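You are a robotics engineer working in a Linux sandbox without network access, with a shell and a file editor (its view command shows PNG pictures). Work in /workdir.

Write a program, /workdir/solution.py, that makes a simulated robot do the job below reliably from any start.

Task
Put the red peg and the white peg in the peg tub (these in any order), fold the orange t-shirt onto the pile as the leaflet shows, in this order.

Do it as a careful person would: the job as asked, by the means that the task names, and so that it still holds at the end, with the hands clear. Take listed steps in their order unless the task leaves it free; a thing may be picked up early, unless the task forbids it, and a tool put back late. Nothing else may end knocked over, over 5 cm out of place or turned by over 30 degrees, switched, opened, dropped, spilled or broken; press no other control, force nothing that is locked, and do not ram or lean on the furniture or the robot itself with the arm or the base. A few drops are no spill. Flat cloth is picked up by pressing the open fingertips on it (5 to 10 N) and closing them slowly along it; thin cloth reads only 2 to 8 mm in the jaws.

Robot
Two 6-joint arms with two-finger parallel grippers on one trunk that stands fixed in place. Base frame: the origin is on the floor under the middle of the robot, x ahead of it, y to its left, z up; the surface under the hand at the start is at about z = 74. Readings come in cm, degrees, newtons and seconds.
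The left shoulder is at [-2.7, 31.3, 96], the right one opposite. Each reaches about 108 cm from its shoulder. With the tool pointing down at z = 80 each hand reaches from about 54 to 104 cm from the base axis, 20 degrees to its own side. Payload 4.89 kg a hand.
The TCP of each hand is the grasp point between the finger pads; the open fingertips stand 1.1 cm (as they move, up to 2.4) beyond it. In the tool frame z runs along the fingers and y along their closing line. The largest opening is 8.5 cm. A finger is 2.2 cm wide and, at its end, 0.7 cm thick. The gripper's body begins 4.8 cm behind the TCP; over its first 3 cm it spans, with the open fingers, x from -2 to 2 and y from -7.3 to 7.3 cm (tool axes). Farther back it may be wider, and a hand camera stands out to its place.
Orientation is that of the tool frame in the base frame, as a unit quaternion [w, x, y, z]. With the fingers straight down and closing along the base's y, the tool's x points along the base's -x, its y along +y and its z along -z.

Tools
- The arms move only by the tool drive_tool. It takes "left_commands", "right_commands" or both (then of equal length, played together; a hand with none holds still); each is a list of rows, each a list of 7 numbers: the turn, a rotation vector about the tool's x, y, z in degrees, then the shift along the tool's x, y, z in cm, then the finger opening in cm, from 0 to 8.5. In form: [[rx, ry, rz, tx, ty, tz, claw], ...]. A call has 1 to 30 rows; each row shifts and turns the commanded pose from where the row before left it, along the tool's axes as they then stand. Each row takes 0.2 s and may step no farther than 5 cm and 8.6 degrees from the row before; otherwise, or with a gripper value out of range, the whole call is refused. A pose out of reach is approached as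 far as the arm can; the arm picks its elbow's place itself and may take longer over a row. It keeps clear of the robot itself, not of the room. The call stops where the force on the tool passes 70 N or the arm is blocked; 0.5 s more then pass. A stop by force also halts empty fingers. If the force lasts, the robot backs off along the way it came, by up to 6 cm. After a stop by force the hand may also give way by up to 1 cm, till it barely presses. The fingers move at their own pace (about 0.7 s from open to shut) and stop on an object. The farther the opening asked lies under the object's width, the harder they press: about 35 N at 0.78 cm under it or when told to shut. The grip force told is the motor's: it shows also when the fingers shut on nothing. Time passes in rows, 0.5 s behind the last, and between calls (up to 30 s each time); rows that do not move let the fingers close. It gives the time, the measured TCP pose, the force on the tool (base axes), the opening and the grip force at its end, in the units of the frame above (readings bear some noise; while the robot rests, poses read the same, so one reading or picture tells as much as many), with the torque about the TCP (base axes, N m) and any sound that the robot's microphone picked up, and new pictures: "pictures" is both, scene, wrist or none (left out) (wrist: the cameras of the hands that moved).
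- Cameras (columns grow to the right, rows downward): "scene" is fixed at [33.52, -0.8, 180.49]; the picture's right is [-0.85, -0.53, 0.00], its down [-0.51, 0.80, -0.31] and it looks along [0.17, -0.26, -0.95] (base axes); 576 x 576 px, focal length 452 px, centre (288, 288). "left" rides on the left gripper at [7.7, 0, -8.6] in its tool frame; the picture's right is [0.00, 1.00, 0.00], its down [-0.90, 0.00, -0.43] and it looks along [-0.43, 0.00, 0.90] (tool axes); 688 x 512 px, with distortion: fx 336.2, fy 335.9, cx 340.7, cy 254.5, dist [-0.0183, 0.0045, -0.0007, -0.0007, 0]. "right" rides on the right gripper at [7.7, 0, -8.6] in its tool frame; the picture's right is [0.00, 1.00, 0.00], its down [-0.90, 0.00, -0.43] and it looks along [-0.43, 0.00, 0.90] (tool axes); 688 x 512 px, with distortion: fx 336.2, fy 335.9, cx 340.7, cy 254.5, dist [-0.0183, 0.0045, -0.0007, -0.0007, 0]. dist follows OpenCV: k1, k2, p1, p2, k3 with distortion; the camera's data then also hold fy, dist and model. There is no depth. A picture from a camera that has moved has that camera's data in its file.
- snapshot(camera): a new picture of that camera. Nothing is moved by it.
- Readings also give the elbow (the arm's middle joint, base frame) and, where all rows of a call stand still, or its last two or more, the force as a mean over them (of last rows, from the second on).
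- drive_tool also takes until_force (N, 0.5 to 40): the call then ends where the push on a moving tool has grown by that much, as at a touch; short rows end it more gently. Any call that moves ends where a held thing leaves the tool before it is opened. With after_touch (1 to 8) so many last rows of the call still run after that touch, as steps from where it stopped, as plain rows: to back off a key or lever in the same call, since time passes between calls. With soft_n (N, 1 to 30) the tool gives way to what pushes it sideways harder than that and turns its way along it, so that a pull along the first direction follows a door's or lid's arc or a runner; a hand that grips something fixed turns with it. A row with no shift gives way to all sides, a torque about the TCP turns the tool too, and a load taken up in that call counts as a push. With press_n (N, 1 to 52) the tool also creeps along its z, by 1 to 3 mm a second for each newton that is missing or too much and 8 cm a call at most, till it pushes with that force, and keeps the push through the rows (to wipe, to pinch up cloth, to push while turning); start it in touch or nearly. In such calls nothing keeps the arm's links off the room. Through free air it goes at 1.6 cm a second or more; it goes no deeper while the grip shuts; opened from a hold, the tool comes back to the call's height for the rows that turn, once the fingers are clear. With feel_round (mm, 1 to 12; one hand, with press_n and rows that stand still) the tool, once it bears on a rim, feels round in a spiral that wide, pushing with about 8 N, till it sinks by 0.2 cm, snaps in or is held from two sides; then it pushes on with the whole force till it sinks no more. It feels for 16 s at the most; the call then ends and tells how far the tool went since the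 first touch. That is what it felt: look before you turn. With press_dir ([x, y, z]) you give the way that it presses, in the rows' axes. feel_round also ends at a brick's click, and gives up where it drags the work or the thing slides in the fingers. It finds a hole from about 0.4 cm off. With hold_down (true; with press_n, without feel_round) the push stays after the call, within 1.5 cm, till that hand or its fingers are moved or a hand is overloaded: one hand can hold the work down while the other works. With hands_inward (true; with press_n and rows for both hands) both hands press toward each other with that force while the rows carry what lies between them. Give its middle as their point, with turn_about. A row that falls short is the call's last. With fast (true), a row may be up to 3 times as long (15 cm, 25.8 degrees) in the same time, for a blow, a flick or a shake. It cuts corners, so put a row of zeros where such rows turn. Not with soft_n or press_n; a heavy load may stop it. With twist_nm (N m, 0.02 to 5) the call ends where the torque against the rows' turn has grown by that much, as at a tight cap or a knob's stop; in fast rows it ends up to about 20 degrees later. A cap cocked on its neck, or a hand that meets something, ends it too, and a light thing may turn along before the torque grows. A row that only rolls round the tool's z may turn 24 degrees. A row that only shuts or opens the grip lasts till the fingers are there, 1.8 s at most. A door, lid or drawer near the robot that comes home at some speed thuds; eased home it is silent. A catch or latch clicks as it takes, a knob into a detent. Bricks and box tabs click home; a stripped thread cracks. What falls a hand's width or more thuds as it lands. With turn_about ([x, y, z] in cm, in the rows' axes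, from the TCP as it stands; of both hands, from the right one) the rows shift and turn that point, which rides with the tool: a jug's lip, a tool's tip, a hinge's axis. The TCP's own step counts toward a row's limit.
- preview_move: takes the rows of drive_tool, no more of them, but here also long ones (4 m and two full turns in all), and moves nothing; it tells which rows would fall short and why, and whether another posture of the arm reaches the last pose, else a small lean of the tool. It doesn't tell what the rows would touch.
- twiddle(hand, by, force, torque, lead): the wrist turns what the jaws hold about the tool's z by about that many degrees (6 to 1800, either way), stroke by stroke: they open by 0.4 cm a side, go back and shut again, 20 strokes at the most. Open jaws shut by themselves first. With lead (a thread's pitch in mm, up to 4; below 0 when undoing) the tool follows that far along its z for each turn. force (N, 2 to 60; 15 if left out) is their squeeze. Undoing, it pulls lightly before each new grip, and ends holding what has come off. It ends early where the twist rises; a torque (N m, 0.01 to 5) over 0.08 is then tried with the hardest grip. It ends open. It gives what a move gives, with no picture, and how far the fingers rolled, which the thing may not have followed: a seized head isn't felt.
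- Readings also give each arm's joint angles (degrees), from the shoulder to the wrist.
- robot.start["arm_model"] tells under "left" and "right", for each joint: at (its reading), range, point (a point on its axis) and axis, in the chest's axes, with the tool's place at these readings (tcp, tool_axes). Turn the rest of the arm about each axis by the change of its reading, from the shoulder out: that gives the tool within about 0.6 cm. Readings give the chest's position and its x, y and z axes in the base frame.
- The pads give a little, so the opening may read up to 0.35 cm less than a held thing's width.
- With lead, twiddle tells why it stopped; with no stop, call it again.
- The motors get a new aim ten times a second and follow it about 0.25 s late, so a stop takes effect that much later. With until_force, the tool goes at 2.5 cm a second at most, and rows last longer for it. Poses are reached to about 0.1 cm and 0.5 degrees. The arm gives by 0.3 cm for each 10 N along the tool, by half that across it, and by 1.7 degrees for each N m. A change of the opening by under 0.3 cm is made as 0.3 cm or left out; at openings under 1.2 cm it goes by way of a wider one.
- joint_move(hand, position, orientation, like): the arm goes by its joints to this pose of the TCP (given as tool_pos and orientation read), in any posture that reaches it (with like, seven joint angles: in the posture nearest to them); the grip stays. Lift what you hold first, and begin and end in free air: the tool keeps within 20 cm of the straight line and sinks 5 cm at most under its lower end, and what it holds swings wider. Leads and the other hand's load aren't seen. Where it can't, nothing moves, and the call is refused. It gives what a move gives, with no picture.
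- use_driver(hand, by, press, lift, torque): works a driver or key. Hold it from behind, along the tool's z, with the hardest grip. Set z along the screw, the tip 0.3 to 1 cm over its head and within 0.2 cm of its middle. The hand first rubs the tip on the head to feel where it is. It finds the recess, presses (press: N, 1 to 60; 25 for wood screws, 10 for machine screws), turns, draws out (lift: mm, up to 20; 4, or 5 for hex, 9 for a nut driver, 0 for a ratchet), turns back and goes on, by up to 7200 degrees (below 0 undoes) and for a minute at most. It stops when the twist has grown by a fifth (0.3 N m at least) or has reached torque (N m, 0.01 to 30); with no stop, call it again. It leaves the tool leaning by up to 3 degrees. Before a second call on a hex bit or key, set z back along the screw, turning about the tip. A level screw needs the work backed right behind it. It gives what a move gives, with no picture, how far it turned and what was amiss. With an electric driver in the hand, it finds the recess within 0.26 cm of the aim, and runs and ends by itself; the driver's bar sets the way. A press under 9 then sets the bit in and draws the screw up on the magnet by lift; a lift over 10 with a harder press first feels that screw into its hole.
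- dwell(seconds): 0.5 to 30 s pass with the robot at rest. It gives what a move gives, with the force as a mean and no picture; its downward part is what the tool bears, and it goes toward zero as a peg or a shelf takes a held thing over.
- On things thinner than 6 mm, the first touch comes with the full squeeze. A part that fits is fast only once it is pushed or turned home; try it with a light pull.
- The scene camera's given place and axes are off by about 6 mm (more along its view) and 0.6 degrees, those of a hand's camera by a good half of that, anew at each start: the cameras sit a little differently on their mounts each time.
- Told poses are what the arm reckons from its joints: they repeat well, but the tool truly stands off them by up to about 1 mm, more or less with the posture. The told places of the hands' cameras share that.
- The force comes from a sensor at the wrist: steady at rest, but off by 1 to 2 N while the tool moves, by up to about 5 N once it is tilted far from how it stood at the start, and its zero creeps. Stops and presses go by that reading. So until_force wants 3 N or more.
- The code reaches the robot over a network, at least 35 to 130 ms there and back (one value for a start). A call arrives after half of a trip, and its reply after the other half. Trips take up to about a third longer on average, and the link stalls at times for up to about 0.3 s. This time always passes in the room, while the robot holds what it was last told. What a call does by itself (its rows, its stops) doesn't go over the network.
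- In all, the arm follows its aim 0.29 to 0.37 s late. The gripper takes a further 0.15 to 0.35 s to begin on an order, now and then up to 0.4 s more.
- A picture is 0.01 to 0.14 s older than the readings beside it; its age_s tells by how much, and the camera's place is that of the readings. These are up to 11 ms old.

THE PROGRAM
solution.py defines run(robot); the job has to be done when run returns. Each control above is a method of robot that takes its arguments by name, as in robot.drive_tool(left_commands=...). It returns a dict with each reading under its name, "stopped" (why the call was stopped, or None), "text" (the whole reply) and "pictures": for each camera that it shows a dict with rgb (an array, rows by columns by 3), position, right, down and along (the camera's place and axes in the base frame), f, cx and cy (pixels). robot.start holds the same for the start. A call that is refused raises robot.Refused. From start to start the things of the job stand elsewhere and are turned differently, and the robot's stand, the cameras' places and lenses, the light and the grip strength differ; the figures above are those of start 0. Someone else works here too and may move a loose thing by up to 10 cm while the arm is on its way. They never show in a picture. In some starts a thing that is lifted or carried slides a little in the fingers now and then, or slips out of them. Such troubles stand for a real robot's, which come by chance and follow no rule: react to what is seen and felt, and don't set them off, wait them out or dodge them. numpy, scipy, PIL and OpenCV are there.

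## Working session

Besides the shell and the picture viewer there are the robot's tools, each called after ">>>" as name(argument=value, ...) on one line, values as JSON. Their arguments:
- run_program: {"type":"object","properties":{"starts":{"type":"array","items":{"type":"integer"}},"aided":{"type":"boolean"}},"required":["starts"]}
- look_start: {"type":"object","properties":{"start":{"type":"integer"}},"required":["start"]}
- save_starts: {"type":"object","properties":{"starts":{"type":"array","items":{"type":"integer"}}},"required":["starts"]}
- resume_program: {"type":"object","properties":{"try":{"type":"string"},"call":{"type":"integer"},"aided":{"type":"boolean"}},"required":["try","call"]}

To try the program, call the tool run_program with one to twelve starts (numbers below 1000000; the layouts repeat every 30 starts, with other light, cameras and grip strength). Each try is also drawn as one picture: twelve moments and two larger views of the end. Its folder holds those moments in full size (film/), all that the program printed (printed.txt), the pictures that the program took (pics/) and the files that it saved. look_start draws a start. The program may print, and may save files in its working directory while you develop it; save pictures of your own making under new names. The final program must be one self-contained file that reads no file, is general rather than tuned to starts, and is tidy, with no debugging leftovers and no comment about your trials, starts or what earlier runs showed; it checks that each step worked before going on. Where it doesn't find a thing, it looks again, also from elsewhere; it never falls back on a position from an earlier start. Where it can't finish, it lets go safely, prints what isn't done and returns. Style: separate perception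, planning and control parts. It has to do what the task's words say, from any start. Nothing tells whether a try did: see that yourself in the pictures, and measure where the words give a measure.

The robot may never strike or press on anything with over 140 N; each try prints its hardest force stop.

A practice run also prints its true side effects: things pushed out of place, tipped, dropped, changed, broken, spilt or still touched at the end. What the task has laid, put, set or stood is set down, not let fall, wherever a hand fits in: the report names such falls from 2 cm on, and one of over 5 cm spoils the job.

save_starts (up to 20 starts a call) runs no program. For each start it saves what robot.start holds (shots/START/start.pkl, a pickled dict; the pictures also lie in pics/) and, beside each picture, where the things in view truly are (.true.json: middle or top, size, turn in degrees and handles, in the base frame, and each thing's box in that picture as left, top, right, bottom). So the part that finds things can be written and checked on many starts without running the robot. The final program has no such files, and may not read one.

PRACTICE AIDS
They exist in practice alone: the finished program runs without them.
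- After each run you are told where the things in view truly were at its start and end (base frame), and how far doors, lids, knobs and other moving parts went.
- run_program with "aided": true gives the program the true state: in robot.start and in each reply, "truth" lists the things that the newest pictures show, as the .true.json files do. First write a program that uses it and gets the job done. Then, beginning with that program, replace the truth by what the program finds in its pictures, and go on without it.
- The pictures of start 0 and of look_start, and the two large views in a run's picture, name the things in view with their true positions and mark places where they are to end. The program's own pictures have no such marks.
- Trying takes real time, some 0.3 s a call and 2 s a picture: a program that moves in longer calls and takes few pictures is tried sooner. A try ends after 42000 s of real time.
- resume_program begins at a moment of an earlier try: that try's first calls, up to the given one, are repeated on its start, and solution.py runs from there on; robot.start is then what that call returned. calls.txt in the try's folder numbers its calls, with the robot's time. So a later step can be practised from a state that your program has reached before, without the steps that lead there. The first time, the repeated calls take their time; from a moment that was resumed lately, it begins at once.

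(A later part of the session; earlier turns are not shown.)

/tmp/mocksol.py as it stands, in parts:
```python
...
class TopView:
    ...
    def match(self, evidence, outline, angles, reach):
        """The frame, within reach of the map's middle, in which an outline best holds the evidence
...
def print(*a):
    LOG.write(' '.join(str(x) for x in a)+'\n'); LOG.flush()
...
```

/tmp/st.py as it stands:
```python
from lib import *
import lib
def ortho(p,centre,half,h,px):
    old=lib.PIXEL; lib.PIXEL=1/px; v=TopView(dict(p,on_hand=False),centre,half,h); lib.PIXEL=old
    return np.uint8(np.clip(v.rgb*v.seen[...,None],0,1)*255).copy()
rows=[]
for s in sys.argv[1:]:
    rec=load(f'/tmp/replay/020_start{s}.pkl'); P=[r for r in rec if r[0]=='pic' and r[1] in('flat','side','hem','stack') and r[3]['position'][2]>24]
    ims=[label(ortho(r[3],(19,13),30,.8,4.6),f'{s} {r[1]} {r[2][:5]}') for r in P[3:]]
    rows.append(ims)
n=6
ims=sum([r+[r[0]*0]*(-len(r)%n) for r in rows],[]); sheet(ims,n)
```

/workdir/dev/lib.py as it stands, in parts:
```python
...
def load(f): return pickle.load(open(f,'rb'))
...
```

View /tmp/s.png

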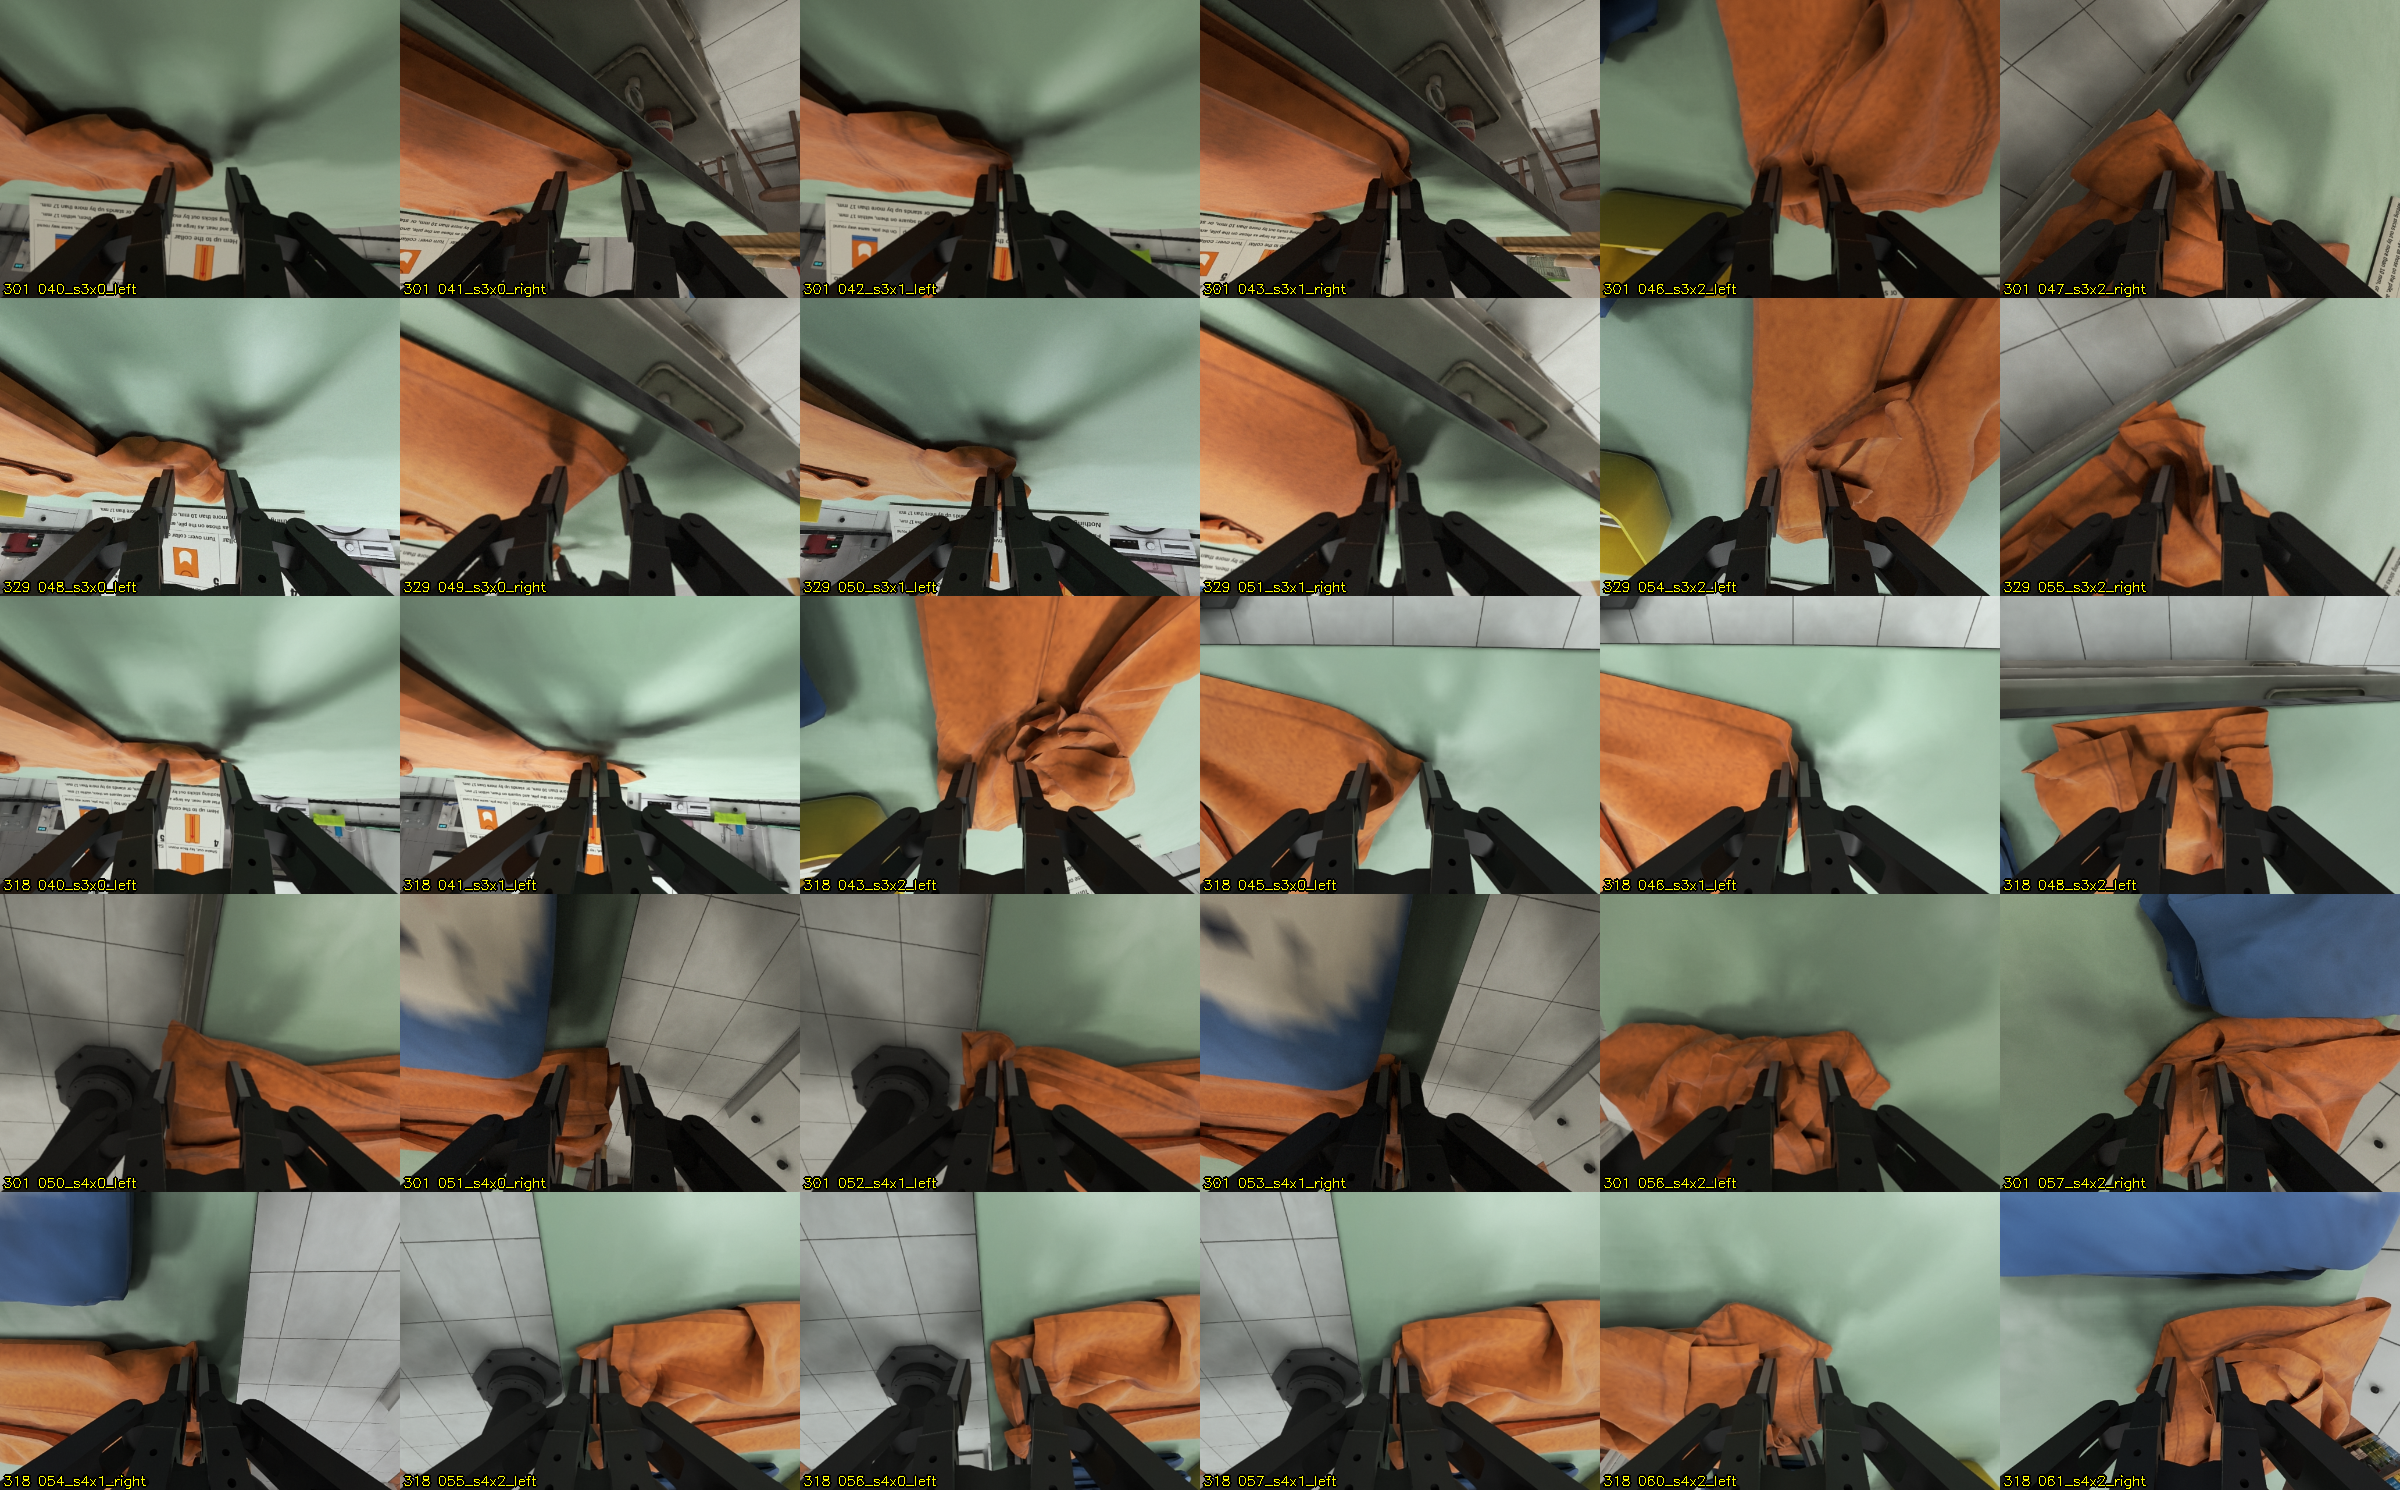

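```bash
cd /workdir; while [ ! -f /tmp/replay/020_start355.pkl ] || [ ! -f /tmp/replay/020_start348.pkl ]; do sleep 3; done; dev/py /tmp/st.py 345 333 355; for s in 355 348; do tail -n 5 /tmp/replay/020_start$s.txt; done
```

```text
-- stack
  pile [15.0, -8.9] 3.0 [22.4, 18.6] tub [39.4, -4.5]
  packet 206_left.png up False floor 0.0 [6.7, 12.1] -1.4 len 21.5 w 19.6 tips [[22.7, 6.6], [22.3, -5.6]]
  plan 206_left.png cost 87.5 pen 15.0 {'l': ([15.2, 18.4, 1.3, -91.4, -11.7, 12.3], -1.0), 'r': ([14.7, 6.2, 1.2, -91.4, -11.0, 40.3], -1.0)} to [15.0, -8.9, 3.0]
  packet 225_right.png up True floor 4.2 [15.9, -7.5] 0.1 len 20.6 w 19.6 tips [[18.9, 5.5], [20.5, -6.7]] edges [1.8, 0.0] [-0.2, 2.0] []
-- stack
  pile [15.1, -9.4] -5.9 [22.9, 19.0] tub [37.4, -8.2]
  packet 178_left.png up False floor 0.0 [7.5, 12.3] 0.6 len 22.3 w 18.0 tips [[23.2, 6.0], [22.9, -6.2]]
  plan 178_left.png cost 69.7 pen 0.0 {'l': ([16.1, 18.4, 1.6, -89.4, -16.1, 11.8], 1.0), 'r': ([16.1, 6.2, 1.6, -89.4, -16.4, 39.8], 1.0)} to [15.1, -9.4, -5.9]
  packet 198_right.png up True floor 4.2 [15.5, -8.1] -0.8 len 20.7 w 19.0 tips [[20.4, 6.7], [20.6, -5.5]] edges [1.2, 0.6] [-0.6, 1.6] []
```

View /tmp/s.png

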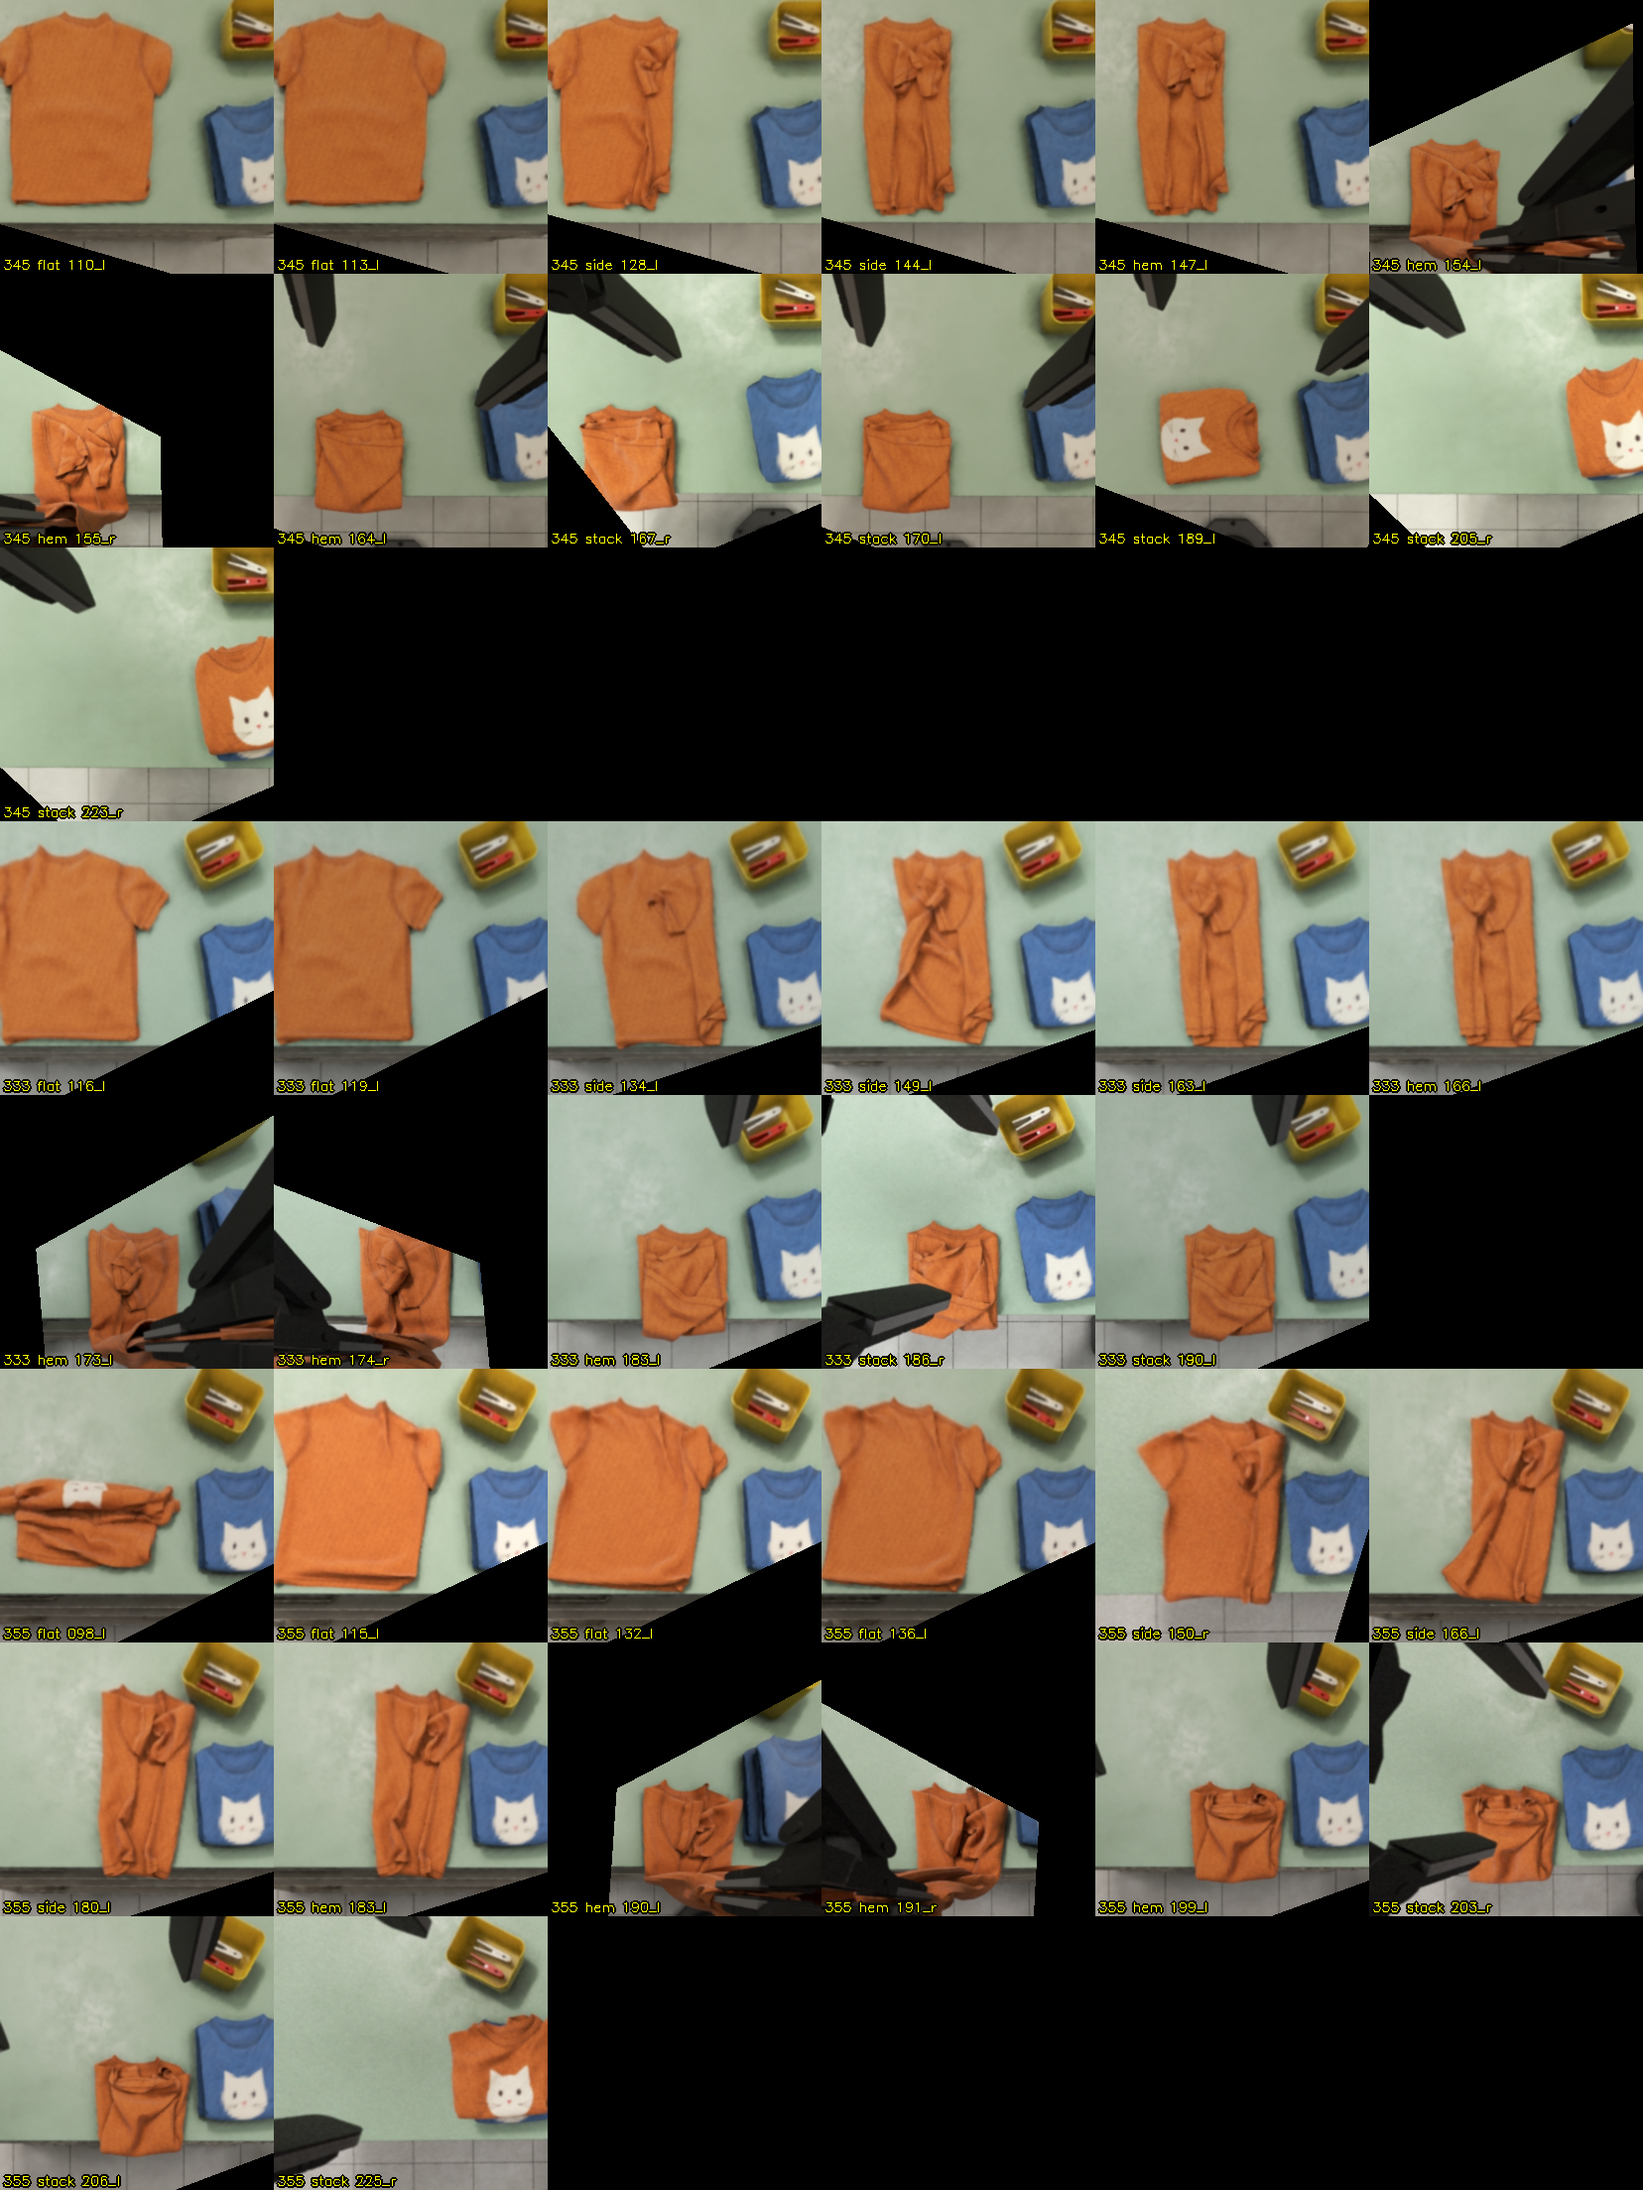

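```bash
cd /workdir; for d in runs/019*/ runs/018*/; do echo "$(basename $d) $(grep 'truth s[56] ' $d/log.txt | tail -1 | grep -o "'top_z': [0-9.]*") $(grep 'MEAS s[56]' $d/log.txt | tail -1 | cut -c9-200) | $(grep 'truth s[56] ' $d/log.txt | grep -o "'top_z': [0-9.]*" | cut -c10- | tr '\n' ' ')"; done; grep 'truth s5 ' runs/019_start300/log.txt | tail -1; echo; tail -n 42 runs/019_start307/log.txt | grep -v "truth\|picture" | cut -c1-420; for s in 343 338 330; do tail -n 5 /tmp/replay/020_start$s.txt; done
```

```text
019_start300 'top_z': 82.0 up True floor 4.2 at [14.0, -10.7] 1.8 off goal [-0.2, -0.5] -3.2 len 21.2 tips [[21.1, 6.2], [20.6, -6.0]] misfit 0.8 []  | 77.9 77.7 77.7 78.1 78.9 78.9 82.0 
019_start301 'top_z': 83.0 up True floor 4.2 at [13.6, -7.8] -5.6 off goal [-0.4, 1.7] -5.2 len 23.5 tips [[21.9, 5.8], [23.4, -6.4]] misfit 1.8 []  | 80.3 80.2 80.2 83.0 
019_start304 'top_z': 81.9 up True floor 4.2 at [15.9, -10.5] 2.2 off goal [0.1, -0.6] -1.5 len 21.9 tips [[21.3, 6.1], [21.7, -6.1]] misfit 0.8 []  | 78.3 78.2 78.2 77.9 80.4 80.4 81.9 
019_start307 'top_z': 77.6 up False floor 0.0 at [8.2, 11.5] -0.8 off goal [1.8, 1.0] -1.9 len 22.9 tips [[22.9, 6.3], [22.9, -5.9]]  | 78.1 77.6 77.6 
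019_start313 'top_z': 81.9 up True floor 4.2 at [14.7, -10.1] 5.0 off goal [0.6, -0.2] 0.6 len 21.3 tips [[20.9, 6.3], [20.8, -5.9]] misfit 1.1 []  | 78.3 78.8 78.8 78.5 80.3 80.3 81.9 
019_start318 'top_z': 82.6 up True floor 4.2 at [14.1, -11.2] -3.8 off goal [-1.1, 0.2] 1.6 len 21.2 tips [[20.5, 6.1], [21.1, -6.1]] misfit 1.6 []  | 78.8 78.7 78.7 82.6 
019_start319 'top_z': 81.3 up True floor 4.2 at [15.0, -8.8] -0.3 off goal [-0.4, 0.4] -0.5 len 21.6 tips [[21.5, 6.4], [21.1, -5.8]] misfit 1.1 []  | 77.9 78.2 78.2 78.1 80.1 80.1 81.3 
019_start320 'top_z': 78.3 up False floor 0.0 at [17.1, 33.6] -2.0 off goal [1.7, 1.8] -1.3 len 23.4 tips [[23.3, 6.0], [23.0, -6.2]]  | 78.3 78.3 78.3 78.3 78.3 78.3 
019_start321 'top_z': 81.6 up True floor 4.2 at [14.4, -11.3] 4.3 off goal [-0.1, -0.2] 3.0 len 21.3 tips [[20.7, 5.7], [21.1, -6.5]] misfit 0.8 []  | 77.9 77.5 77.5 77.7 78.8 78.8 81.6 
019_start323 'top_z': 81.6 up True floor 4.2 at [15.4, -11.6] 3.1 off goal [0.2, -0.7] 3.5 len 22.5 tips [[20.2, 5.4], [22.4, -6.8]] misfit 1.8 []  | 78.2 78.2 78.2 81.6 
019_start327 'top_z': 82.1 up True floor 4.2 at [15.0, -7.2] -4.5 off goal [-0.1, 0.8] -1.9 len 21.3 tips [[20.7, 6.2], [21.1, -6.0]] misfit 1.0 []  | 78.1 77.8 77.8 78.4 80.5 80.5 82.1 
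019_start329 'top_z': 82.7 up True floor 4.2 at [16.0, -10.5] 2.4 off goal [0.6, 0.1] -0.9 len 20.5 tips [[19.3, 6.1], [20.4, -6.1]] misfit 1.6 []  | 78.4 78.1 78.1 82.7 
018_start282 'top_z': 81.8 up True floor 4.2 at [14.9, -8.8] 2.5 off goal [0.3, -0.2] -2.7 len 20.3 tips [[20.1, 6.1], [20.1, -6.1]] misfit 1.2 []  | 78.7 78.3 78.3 78.0 80.1 80.1 81.8 
018_start283 'top_z': 82.8 up True floor 4.2 at [19.8, -10.7] 0.5 off goal [5.8, -0.9] -3.6 len 18.1 tips [[17.5, 5.4], [18.0, -6.8]] misfit 7.2 ['its size is not that of the pile', 'its edges are off those of the pile' | 79.1 78.8 78.8 77.7 77.7 80.0 80.0 82.3 83.6 83.6 83.8 82.5 82.8 
018_start285 'top_z': 81.7 up True floor 4.2 at [15.0, -9.6] 6.0 off goal [0.1, -0.0] -3.4 len 21.2 tips [[20.8, 6.1], [21.0, -6.1]] misfit 0.6 []  | 78.0 78.2 78.2 77.5 78.8 78.8 81.7 
018_start286 'top_z': 82.3 up True floor 4.2 at [15.7, -12.0] -3.8 off goal [0.9, -0.4] -4.3 len 21.6 tips [[21.1, 5.6], [21.4, -6.6]] misfit 1.1 []  | 78.3 78.2 77.7 77.7 77.5 80.5 80.5 82.3 
018_start288 'top_z': 82.4 up True floor 4.2 at [16.1, -10.3] -5.3 off goal [0.8, 0.3] 0.0 len 21.0 tips [[20.8, 5.5], [20.6, -6.7]] misfit 2.0 ['its size is not that of the pile']  | 78.3 77.6 77.6 82.7 84.1 84.1 82.4 
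018_start289 'top_z': 81.4 up True floor 4.2 at [15.6, -9.5] -4.5 off goal [0.6, 0.3] -4.9 len 21.5 tips [[21.1, 6.1], [21.3, -6.1]] misfit 1.0 []  | 78.4 78.3 78.3 82.3 85.4 85.4 81.4 
018_start290 'top_z': 83.6 up True floor 4.2 at [14.1, -10.7] 5.0 off goal [-0.6, 0.3] -2.0 len 20.8 tips [[20.6, 6.3], [19.6, -5.9]] misfit 1.6 []  | 78.0 77.8 77.8 77.6 78.5 78.5 83.6 
018_start291 'top_z': 82.8 up True floor 4.2 at [14.2, -11.4] 0.2 off goal [-0.2, -0.3] -1.3 len 18.8 tips [[18.3, 6.1], [18.7, -6.1]] misfit 2.2 ['its size is not that of the pile']  | 77.9 77.5 77.5 78.0 77.6 78.7 78.7 82.7 83.2 83.2 82.8 
018_start293 'top_z': 82.2 up True floor 4.2 at [12.9, -9.9] 1.3 off goal [-1.0, 0.7] 1.7 len 22.1 tips [[20.0, 5.7], [22.0, -6.5]] misfit 1.1 []  | 78.8 78.7 78.7 82.2 
018_start295 'top_z': 81.7 up True floor 4.2 at [15.2, -10.8] 1.9 off goal [-0.2, 0.1] -0.8 len 22.0 tips [[21.8, 5.6], [21.8, -6.6]] misfit 0.9 []  | 77.7 78.0 78.0 81.7 83.6 83.6 81.7 
018_start297   | 
018_start299 'top_z': 82.2 up True floor 4.2 at [14.5, -9.8] 6.3 off goal [-0.7, 0.4] 2.9 len 22.0 tips [[20.3, 5.7], [21.8, -6.5]] misfit 1.0 []  | 79.5 79.2 79.2 82.2 
   truth s5 {'centre': [13.5, -10.2, 5.5], 'corners': [[23.7, -18.5, 5.4], [22.6, -1.1, 6.2], [4.4, -1.5, 5.8], [4.5, -19.9, 5.2]], 'top_z': 82.0, 'own_corners': [[23.8, -6.0, 5.0], [22.0, -11.1, 5.8], [14.3, -5.8, 5.8], [13.0, -8.4, 6.2]], 'lies_open': 0.25, 'neck': [23.5, -8.8, 4.7]}

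   plan s5 2.5 cost 85.8 pen 0 {'l': [17.5, 11.7, 134.5], 'r': [26.2, 20.3, 134.5]} to [13.6, -11.0, 0.6] 16.4s
   plan s5 2.5 cost 82.4 pen 0 {'l': [19.8, 11.7, -45.5], 'r': [28.5, 20.3, -45.5]} to [13.6, -11.0, 0.6] 14.0s
   plan s5 2.5 cost 51.6 pen 0 {'l': [16.8, 17.6, -0.8], 'r': [16.6, 5.4, -0.8]} to [13.6, -11.0, 0.6] 20.6s
  t=311.4 real=5394 n=24   l:[16.8, 17.6, 7.7, -91.0, -16.0, 0.3] w=7.81 F=[-0.6, 0.0, -0.5] r:[16.6, 5.3, 7.4, -90.7, -15.5, 24.0] w=7.73 F=[-0.3, 0.4, -0.2]
  t=312.8 real=5417 n=2   l:[16.8, 17.6, 1.5, -90.9, -16.0, 0.1] w=7.81 F=[-0.5, 0.3, -0.3] r:[16.6, 5.4, 1.5, -90.6, -15.6, 24.4] w=7.73 F=[-0.8, 0.7, 0.2]
  t=319.5 real=5803 n=21 {'press_n': 12}  l:[12.7, 17.7, 0.5, -90.8, -16.1, 0.5] w=0.78 F=[-0.9, -1.2, 31.3] r:[12.7, 5.6, 0.4, -90.9, -15.6, 25.1] w=0.7 F=[3.7, 0.3, 14.3]
   LEFT BEHIND 0.0
   LEFT BEHIND 0.0
  t=326.9 real=6550 n=30   l:[-3.4, -8.1, 21.8, 36.4, 16.1, 10.0] w=0.59 F=[1.6, -0.1, -0.9] r:[6.4, -0.8, 22.8, 36.2, -10.2, -5.2] w=0.59 F=[-1.2, -0.3, -0.1]
  t=329.9 real=6755 n=11   l:[0.8, -17.3, 21.8, 90.7, 8.9, 27.7] w=0.59 F=[0.8, 1.2, -1.4] r:[0.7, -5.2, 22.8, 90.5, -9.7, -5.5] w=0.59 F=[-1.1, -1.8, 0.3]
  t=332.4 real=6904 n=9   l:[18.6, -17.2, 5.8, 90.8, 2.6, 37.9] w=0.59 F=[0.4, 1.8, -0.1] r:[18.5, -5.0, 5.9, 90.8, -3.5, -10.9] w=0.59 F=[-2.0, -1.7, 1.5]
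  t=334.1 real=6994 n=2   l:[18.6, -17.2, 5.8, 90.8, 2.7, 38.0] w=2.52 F=[-0.8, -0.4, -0.3] r:[18.4, -4.9, 5.8, 90.8, -3.5, -10.9] w=2.52 F=[-0.7, -0.7, 0.4]
  t=336.0 real=7076 n=6   l:[26.1, -17.1, 6.3, 90.8, 2.7, 37.9] w=4.59 F=[-1.0, -0.2, -1.2] r:[26.1, -5.0, 6.0, 90.9, -4.1, -9.9] w=4.59 F=[-0.6, -0.6, -0.2]
  t=337.5 real=7090 n=2   l:[26.1, -17.1, 6.3, 90.8, 2.7, 37.9] w=4.59 F=[-1.3, 0.3, -0.7] r:[26.0, -5.0, 6.0, 90.9, -4.1, -9.9] w=4.59 F=[-0.1, -0.5, -0.3]
  t=338.6 real=7093 n=2   l:[26.1, -17.2, 13.3, 90.8, 2.7, 37.9] w=4.59 F=[-0.4, 0.5, -1.8] r:[26.0, -5.0, 13.0, 90.9, -4.5, -9.8] w=4.59 F=[0.3, -0.6, 0.1]
   PREVIEW left hand would fall short: row 1 (row 1: the arm would meet the other arm; short by 5.4 cm and 27.0 degrees; another posture of the arm reaches the last pose)
   PREVIEW left hand would fall short: row 1 (row 1: the arm would meet the other arm; short by 5.1 cm and 24.0 degrees; another posture of the arm reaches the last pose)
   PREVIEW left hand would fall short: row 1, 2 (row 1: the arm would meet the other arm; short by 5.0 cm and 30.0 degrees; another posture of the arm reaches the last pose)
  t=342.1 real=7110 n=30   l:[26.2, -17.2, 14.7, 90.4, 5.9, 32.1] w=4.59 F=[-1.5, -0.5, -0.6] r:[26.1, -5.0, 14.8, 90.5, -7.2, -10.2] w=8.51 F=[0.3, -0.7, -0.4]
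  t=343.0 real=7113 n=5   l:[26.1, -17.1, 14.7, 90.4, 5.9, 32.1] w=4.59 F=[-0.5, -0.7, -0.7] r:[25.0, -4.7, 15.8, 89.9, -7.3, -10.2] w=8.51 F=[0.2, -0.4, 0.1]
Not done: fold the shirt onto the pile (the left hand fell short).
   PREVIEW left hand would fall short: row 1 (row 1: the arm would meet the other arm; short by 5.0 cm and 25.0 degrees; another posture of the arm reaches the last pose)
   PREVIEW left hand would fall short: row 1 (row 1: the arm would meet the other arm; short by 4.6 cm and 29.0 degrees; another posture of the arm reaches the last pose)
  t=351.7 real=7148 n=30   l:[-44.5, 20.8, 31.3, 104.2, 0.3, -0.2] w=4.59 F=[-0.1, -0.1, -0.7] r:[43.1, -60.7, 31.3, 7.8, 0.2, 0.1] w=8.51 F=[0.1, 0.1, -0.6]
  t=354.3 real=7156 n=9   l:[-79.0, 38.1, 38.1, 109.5, -0.1, -0.4] w=4.59 F=[-0.2, -0.7, 0.0] r:[46.1, -88.7, 38.0, -20.3, 0.2, 0.3] w=8.51 F=[-0.2, 0.4, -0.4]
END
  packet 198_right.png up True floor 4.2 [15.5, -11.3] 5.9 len 20.1 w 18.1 tips [[20.0, 6.0], [19.5, -6.2]] edges [2.3, 0.1] [0.3, 0.3] []
  plan 198_right.png cost 42.3 pen 0.0 {'l': ([21.8, -4.6, 5.0, -84.1, -1.5, -44.4], 6.0), 'r': ([22.9, -16.8, 5.0, 95.9, -6.0, -0.6], 6.0)} to [14.1, -11.7, 4.5]
  packet 216_right.png up True floor 4.2 [15.5, -11.4] 3.8 len 20.0 w 18.4 tips [[19.8, 6.0], [19.0, -6.2]] edges [2.3, 0.0] [0.4, 0.4] []
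  plan 216_right.png cost 43.9 pen 0.0 {'l': ([21.7, -4.9, 5.0, -86.2, -3.1, -44.3], 4.0), 'r': ([22.2, -17.1, 5.0, 93.8, -6.0, -0.4], 4.0)} to [14.1, -11.7, 4.5]
  packet 233_right.png up True floor 4.2 [14.4, -11.5] 4.2 len 19.4 w 18.5 tips [[19.3, 5.7], [18.8, -6.5]] edges [1.5, -0.1] [-1.0, 0.4] []
  plan 142_left.png cost 5.3 pen 0.0 {'l': ([4.3, 33.2, 1.0, -91.9, 12.9, -4.4], 178.0), 'r': ([3.3, 19.4, 1.0, 88.1, 13.0, -0.4], 178.0)} to [13.2, 26.3, -1.9]
  meas 159_left.png [3.0, 25.5] -4.0 len 22.6 w 18.5 L [9.2, 9.3, 9.3, 9.2, 5.7, nan, nan, nan] R [9.1, 9.2, 9.2, 9.3, 5.7, nan, nan, nan]
-- stack
  pile [16.0, -9.5] 4.2 [22.7, 18.7] tub [41.3, -9.2]
  packet 166_left.png up False floor 0.0 [14.2, 24.8] -4.2 len 22.9 w 18.7 tips [[22.7, 5.9], [22.7, -6.3]]
  pile [14.5, -12.4] 5.6 [23.2, 19.1] tub 
-- peg
```

```bash
cd /workdir; cat > /tmp/len.py <<'EOF'
import glob,re,ast,numpy as np
for d in sorted(glob.glob('/workdir/runs/01[789]_*')):
    out=[]; T=None
    for l in open(d+'/log.txt'):
        if l.startswith('   truth s'): T=ast.literal_eval(l[l.index('{'):])
        m=re.match(r'MEAS s[56] up (\w+) floor ([\d.]+) at (\[.*?\]) ([-\d.]+) off.* len ([\d.]+) tips (\[\[.*?\]\])',l)
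        if m:
            ang=np.radians(float(m[4])); u=np.array([np.cos(ang),np.sin(ang)]); c=np.array(ast.literal_eval(m[3])); L=float(m[5]); o=c-u*L/2
            hem=[(np.array(p[:2])-o)@u for p in T['own_corners'][:2]]; neck=(np.array(T['neck'][:2])-o)@u
            out.append(f"{m[1][0]}{'P' if float(m[2]) else 't'} L{L:.1f} neck{neck:.1f} hem{hem[0]-neck:+.1f},{hem[1]-neck:+.1f}")
    print(d[-12:],' | '.join(out))
EOF
python3 /tmp/len.py; grep -h "packet" /tmp/replay/020_start3{30,35,38,40,43,50,58}.txt | cut -c1-150; python3 -c "
import json
for o in json.load(open('/workdir/shots/353/pics/000_scene.true.json')): print(o)" | cut -c1-400
```

```text
017_start270 Ft L23.8 neck23.3 hem-4.5,-4.2 | Tt L23.4 neck22.1 hem-12.6,-3.1 | TP L28.1 neck16.3 hem+12.1,+12.0
017_start271 
017_start272 Ft L22.1 neck21.3 hem-1.5,-2.1 | TP L20.5 neck18.4 hem-0.0,+0.0
017_start273 Ft L21.2 neck20.0 hem+0.4,-0.3 | TP L22.0 neck18.3 hem+2.0,+2.5
017_start274 Ft L23.5 neck22.9 hem-3.5,-3.4 | Ft L22.6 neck22.9 hem-3.5,-3.6 | Tt L21.5 neck21.0 hem-2.3,-1.4 | TP L22.1 neck20.7 hem-1.8,-1.6
017_start275 Ft L24.7 neck23.7 hem-6.6,-4.1
017_start276 Ft L24.0 neck22.8 hem-3.4,-2.6 | Tt L22.3 neck21.0 hem-2.2,-0.4 | TP L21.7 neck21.1 hem-2.1,-1.0
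017_start277 Ft L21.6 neck21.3 hem-1.0,-1.8 | TP L21.5 neck18.5 hem-0.9,+0.1
017_start278 Ft L22.4 neck20.7 hem-2.3,-2.2 | Tt L19.8 neck19.1 hem-0.2,+0.2 | TP L20.3 neck19.3 hem+0.3,+0.1
017_start279 Ft L22.8 neck22.2 hem-2.4,-2.2 | TP L20.9 neck18.9 hem-0.4,+0.4
017_start280 Ft L22.9 neck21.5 hem-2.4,-1.7 | Tt L20.6 neck17.0 hem-1.5,+1.1 | TP L19.9 neck17.4 hem-1.2,+0.4
017_start281 Ft L22.9 neck21.9 hem-3.5,-2.4 | TP L21.6 neck20.1 hem-2.5,-0.2
018_start282 Ft L23.9 neck22.2 hem-2.3,-3.6 | Tt L20.6 neck19.6 hem-0.2,-2.7 | TP L20.3 neck18.4 hem-0.8,-2.1
018_start283 Ft L21.6 neck20.5 hem-2.8,-0.1 | Tt L21.3 neck19.2 hem+3.0,+1.6 | Tt L20.0 neck18.9 hem+1.1,+1.3 | TP L19.5 neck17.8 hem+2.1,-0.3 | TP L18.7 neck18.1 hem-1.2,-1.8 | TP L18.1 neck17.8 hem-0.7,-0.9
018_start285 Ft L22.3 neck21.0 hem-2.1,-2.0 | Tt L21.8 neck20.1 hem-1.6,+0.5 | TP L21.2 neck19.3 hem-1.4,-0.3
018_start286 Ft L23.6 neck22.5 hem-3.0,-3.5 | Ft L23.2 neck22.6 hem-3.6,-3.8 | Tt L22.3 neck21.3 hem-1.4,-1.1 | TP L21.6 neck20.3 hem-1.6,-1.2
018_start288 Ft L22.5 neck22.5 hem-3.9,-5.2 | TP L23.4 neck21.2 hem-3.8,-1.3 | TP L21.0 neck17.9 hem-1.5,-0.3
018_start289 Ft L23.6 neck22.6 hem-3.3,-3.1 | TP L20.9 neck20.5 hem-1.0,-0.8 | TP L21.5 neck20.3 hem-1.3,-0.6
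018_start290 Ft L23.6 neck22.6 hem-2.2,-3.7 | Ft L22.9 neck21.9 hem-1.7,-3.7 | TP L20.8 neck15.9 hem+4.5,+1.1
018_start291 Ft L23.3 neck22.4 hem-3.1,-3.9 | Tt L21.1 neck20.8 hem-2.1,-2.1 | Tt L21.2 neck20.5 hem-1.5,-2.6 | TP L20.6 neck16.8 hem+0.1,-0.9 | TP L18.8 neck17.2 hem-1.1,-1.0
018_start293 Ft L22.9 neck21.8 hem-4.8,-2.9 | TP L22.1 neck20.6 hem-3.3,-0.5
018_start295 Ft L23.3 neck22.5 hem-5.8,-3.4 | TP L23.3 neck20.8 hem-4.5,-1.1 | TP L22.0 neck19.5 hem-3.4,-1.0
018_start297 
018_start299 Ft L23.5 neck22.4 hem-4.8,-2.4 | TP L22.0 neck20.5 hem-3.4,-1.4
019_start300 Ft L23.4 neck22.7 hem-2.6,-3.3 | Tt L21.2 neck20.4 hem+0.2,-2.1 | TP L21.2 neck20.2 hem+0.4,-1.6
019_start301 Ft L23.1 neck22.3 hem-3.4,-8.8 | TP L23.5 neck21.5 hem-3.0,-12.4
019_start304 Ft L22.8 neck21.4 hem-2.8,-1.8 | Tt L21.5 neck20.3 hem-2.2,-0.0 | TP L21.9 neck20.4 hem-2.1,+0.0
019_start307 Ft L22.9 neck22.4 hem-4.3,-5.9
019_start313 Ft L21.9 neck21.1 hem-1.3,-1.5 | Tt L20.4 neck19.3 hem+1.1,+0.9 | TP L21.3 neck19.8 hem+0.2,+0.7
019_start318 Ft L23.3 neck22.4 hem-3.2,-6.5 | TP L21.2 neck20.4 hem-2.3,-4.4
019_start319 Ft L22.8 neck21.9 hem-3.4,-2.9 | Tt L20.8 neck20.4 hem-1.6,-1.2 | TP L21.6 neck20.8 hem-1.5,-0.8
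019_start320 Ft L23.5 neck22.3 hem-1.6,-2.9 | Ft L23.5 neck22.3 hem-1.6,-2.9 | Ft L23.5 neck22.3 hem-1.6,-2.9 | Ft L23.5 neck22.3 hem-1.6,-2.9 | Ft L23.5 neck22.3 hem-1.6,-2.9 | Ft L23.4 neck22.2 hem-1.6,-2.9
019_start321 Ft L23.7 neck23.5 hem-4.2,-3.4 | Tt L21.6 neck20.5 hem-2.9,-0.7 | TP L21.3 neck19.8 hem-1.7,-0.9
019_start323 Ft L24.0 neck23.0 hem-3.9,-4.1 | TP L22.5 neck20.1 hem-2.0,-0.6
019_start327 Ft L23.0 neck22.9 hem-3.9,-3.0 | Tt L20.3 neck19.3 hem-2.2,-0.1 | TP L21.3 neck19.9 hem-1.9,-0.4
019_start329 Ft L22.7 neck22.0 hem-2.5,-3.3 | TP L20.5 neck19.2 hem-1.1,-0.7
  packet 180_right.png up False floor 0.0 [17.3, 25.3] -1.7 len 23.7 w 18.8 tips [[23.2, 6.5], [23.4, -5.7]]
  packet 166_left.png up False floor 0.0 [14.2, 24.8] -4.2 len 22.9 w 18.7 tips [[22.7, 5.9], [22.7, -6.3]]
  packet 164_right.png up False floor 0.0 [14.5, 19.7] -2.3 len 21.5 w 17.8 tips [[21.2, 6.0], [21.4, -6.2]]
  packet 181_right.png up True floor 0.0 [14.6, 27.2] 98.1 len 20.6 w 18.0 tips [[20.3, 5.9], [19.7, -6.3]]
  packet 198_right.png up True floor 4.2 [15.5, -11.3] 5.9 len 20.1 w 18.1 tips [[20.0, 6.0], [19.5, -6.2]] edges [2.3, 0.1] [0.3, 0.3] []
  packet 216_right.png up True floor 4.2 [15.5, -11.4] 3.8 len 20.0 w 18.4 tips [[19.8, 6.0], [19.0, -6.2]] edges [2.3, 0.0] [0.4, 0.4] []
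  packet 233_right.png up True floor 4.2 [14.4, -11.5] 4.2 len 19.4 w 18.5 tips [[19.3, 5.7], [18.8, -6.5]] edges [1.5, -0.1] [-1.0, 0.4] []
time_s
thingsgrep: /tmp/replay/020_start335.txt: No such file or directory
grep: /tmp/replay/020_start340.txt: No such file or directory
grep: /tmp/replay/020_start350.txt: No such file or directory
grep: /tmp/replay/020_start358.txt: No such file or directory
```

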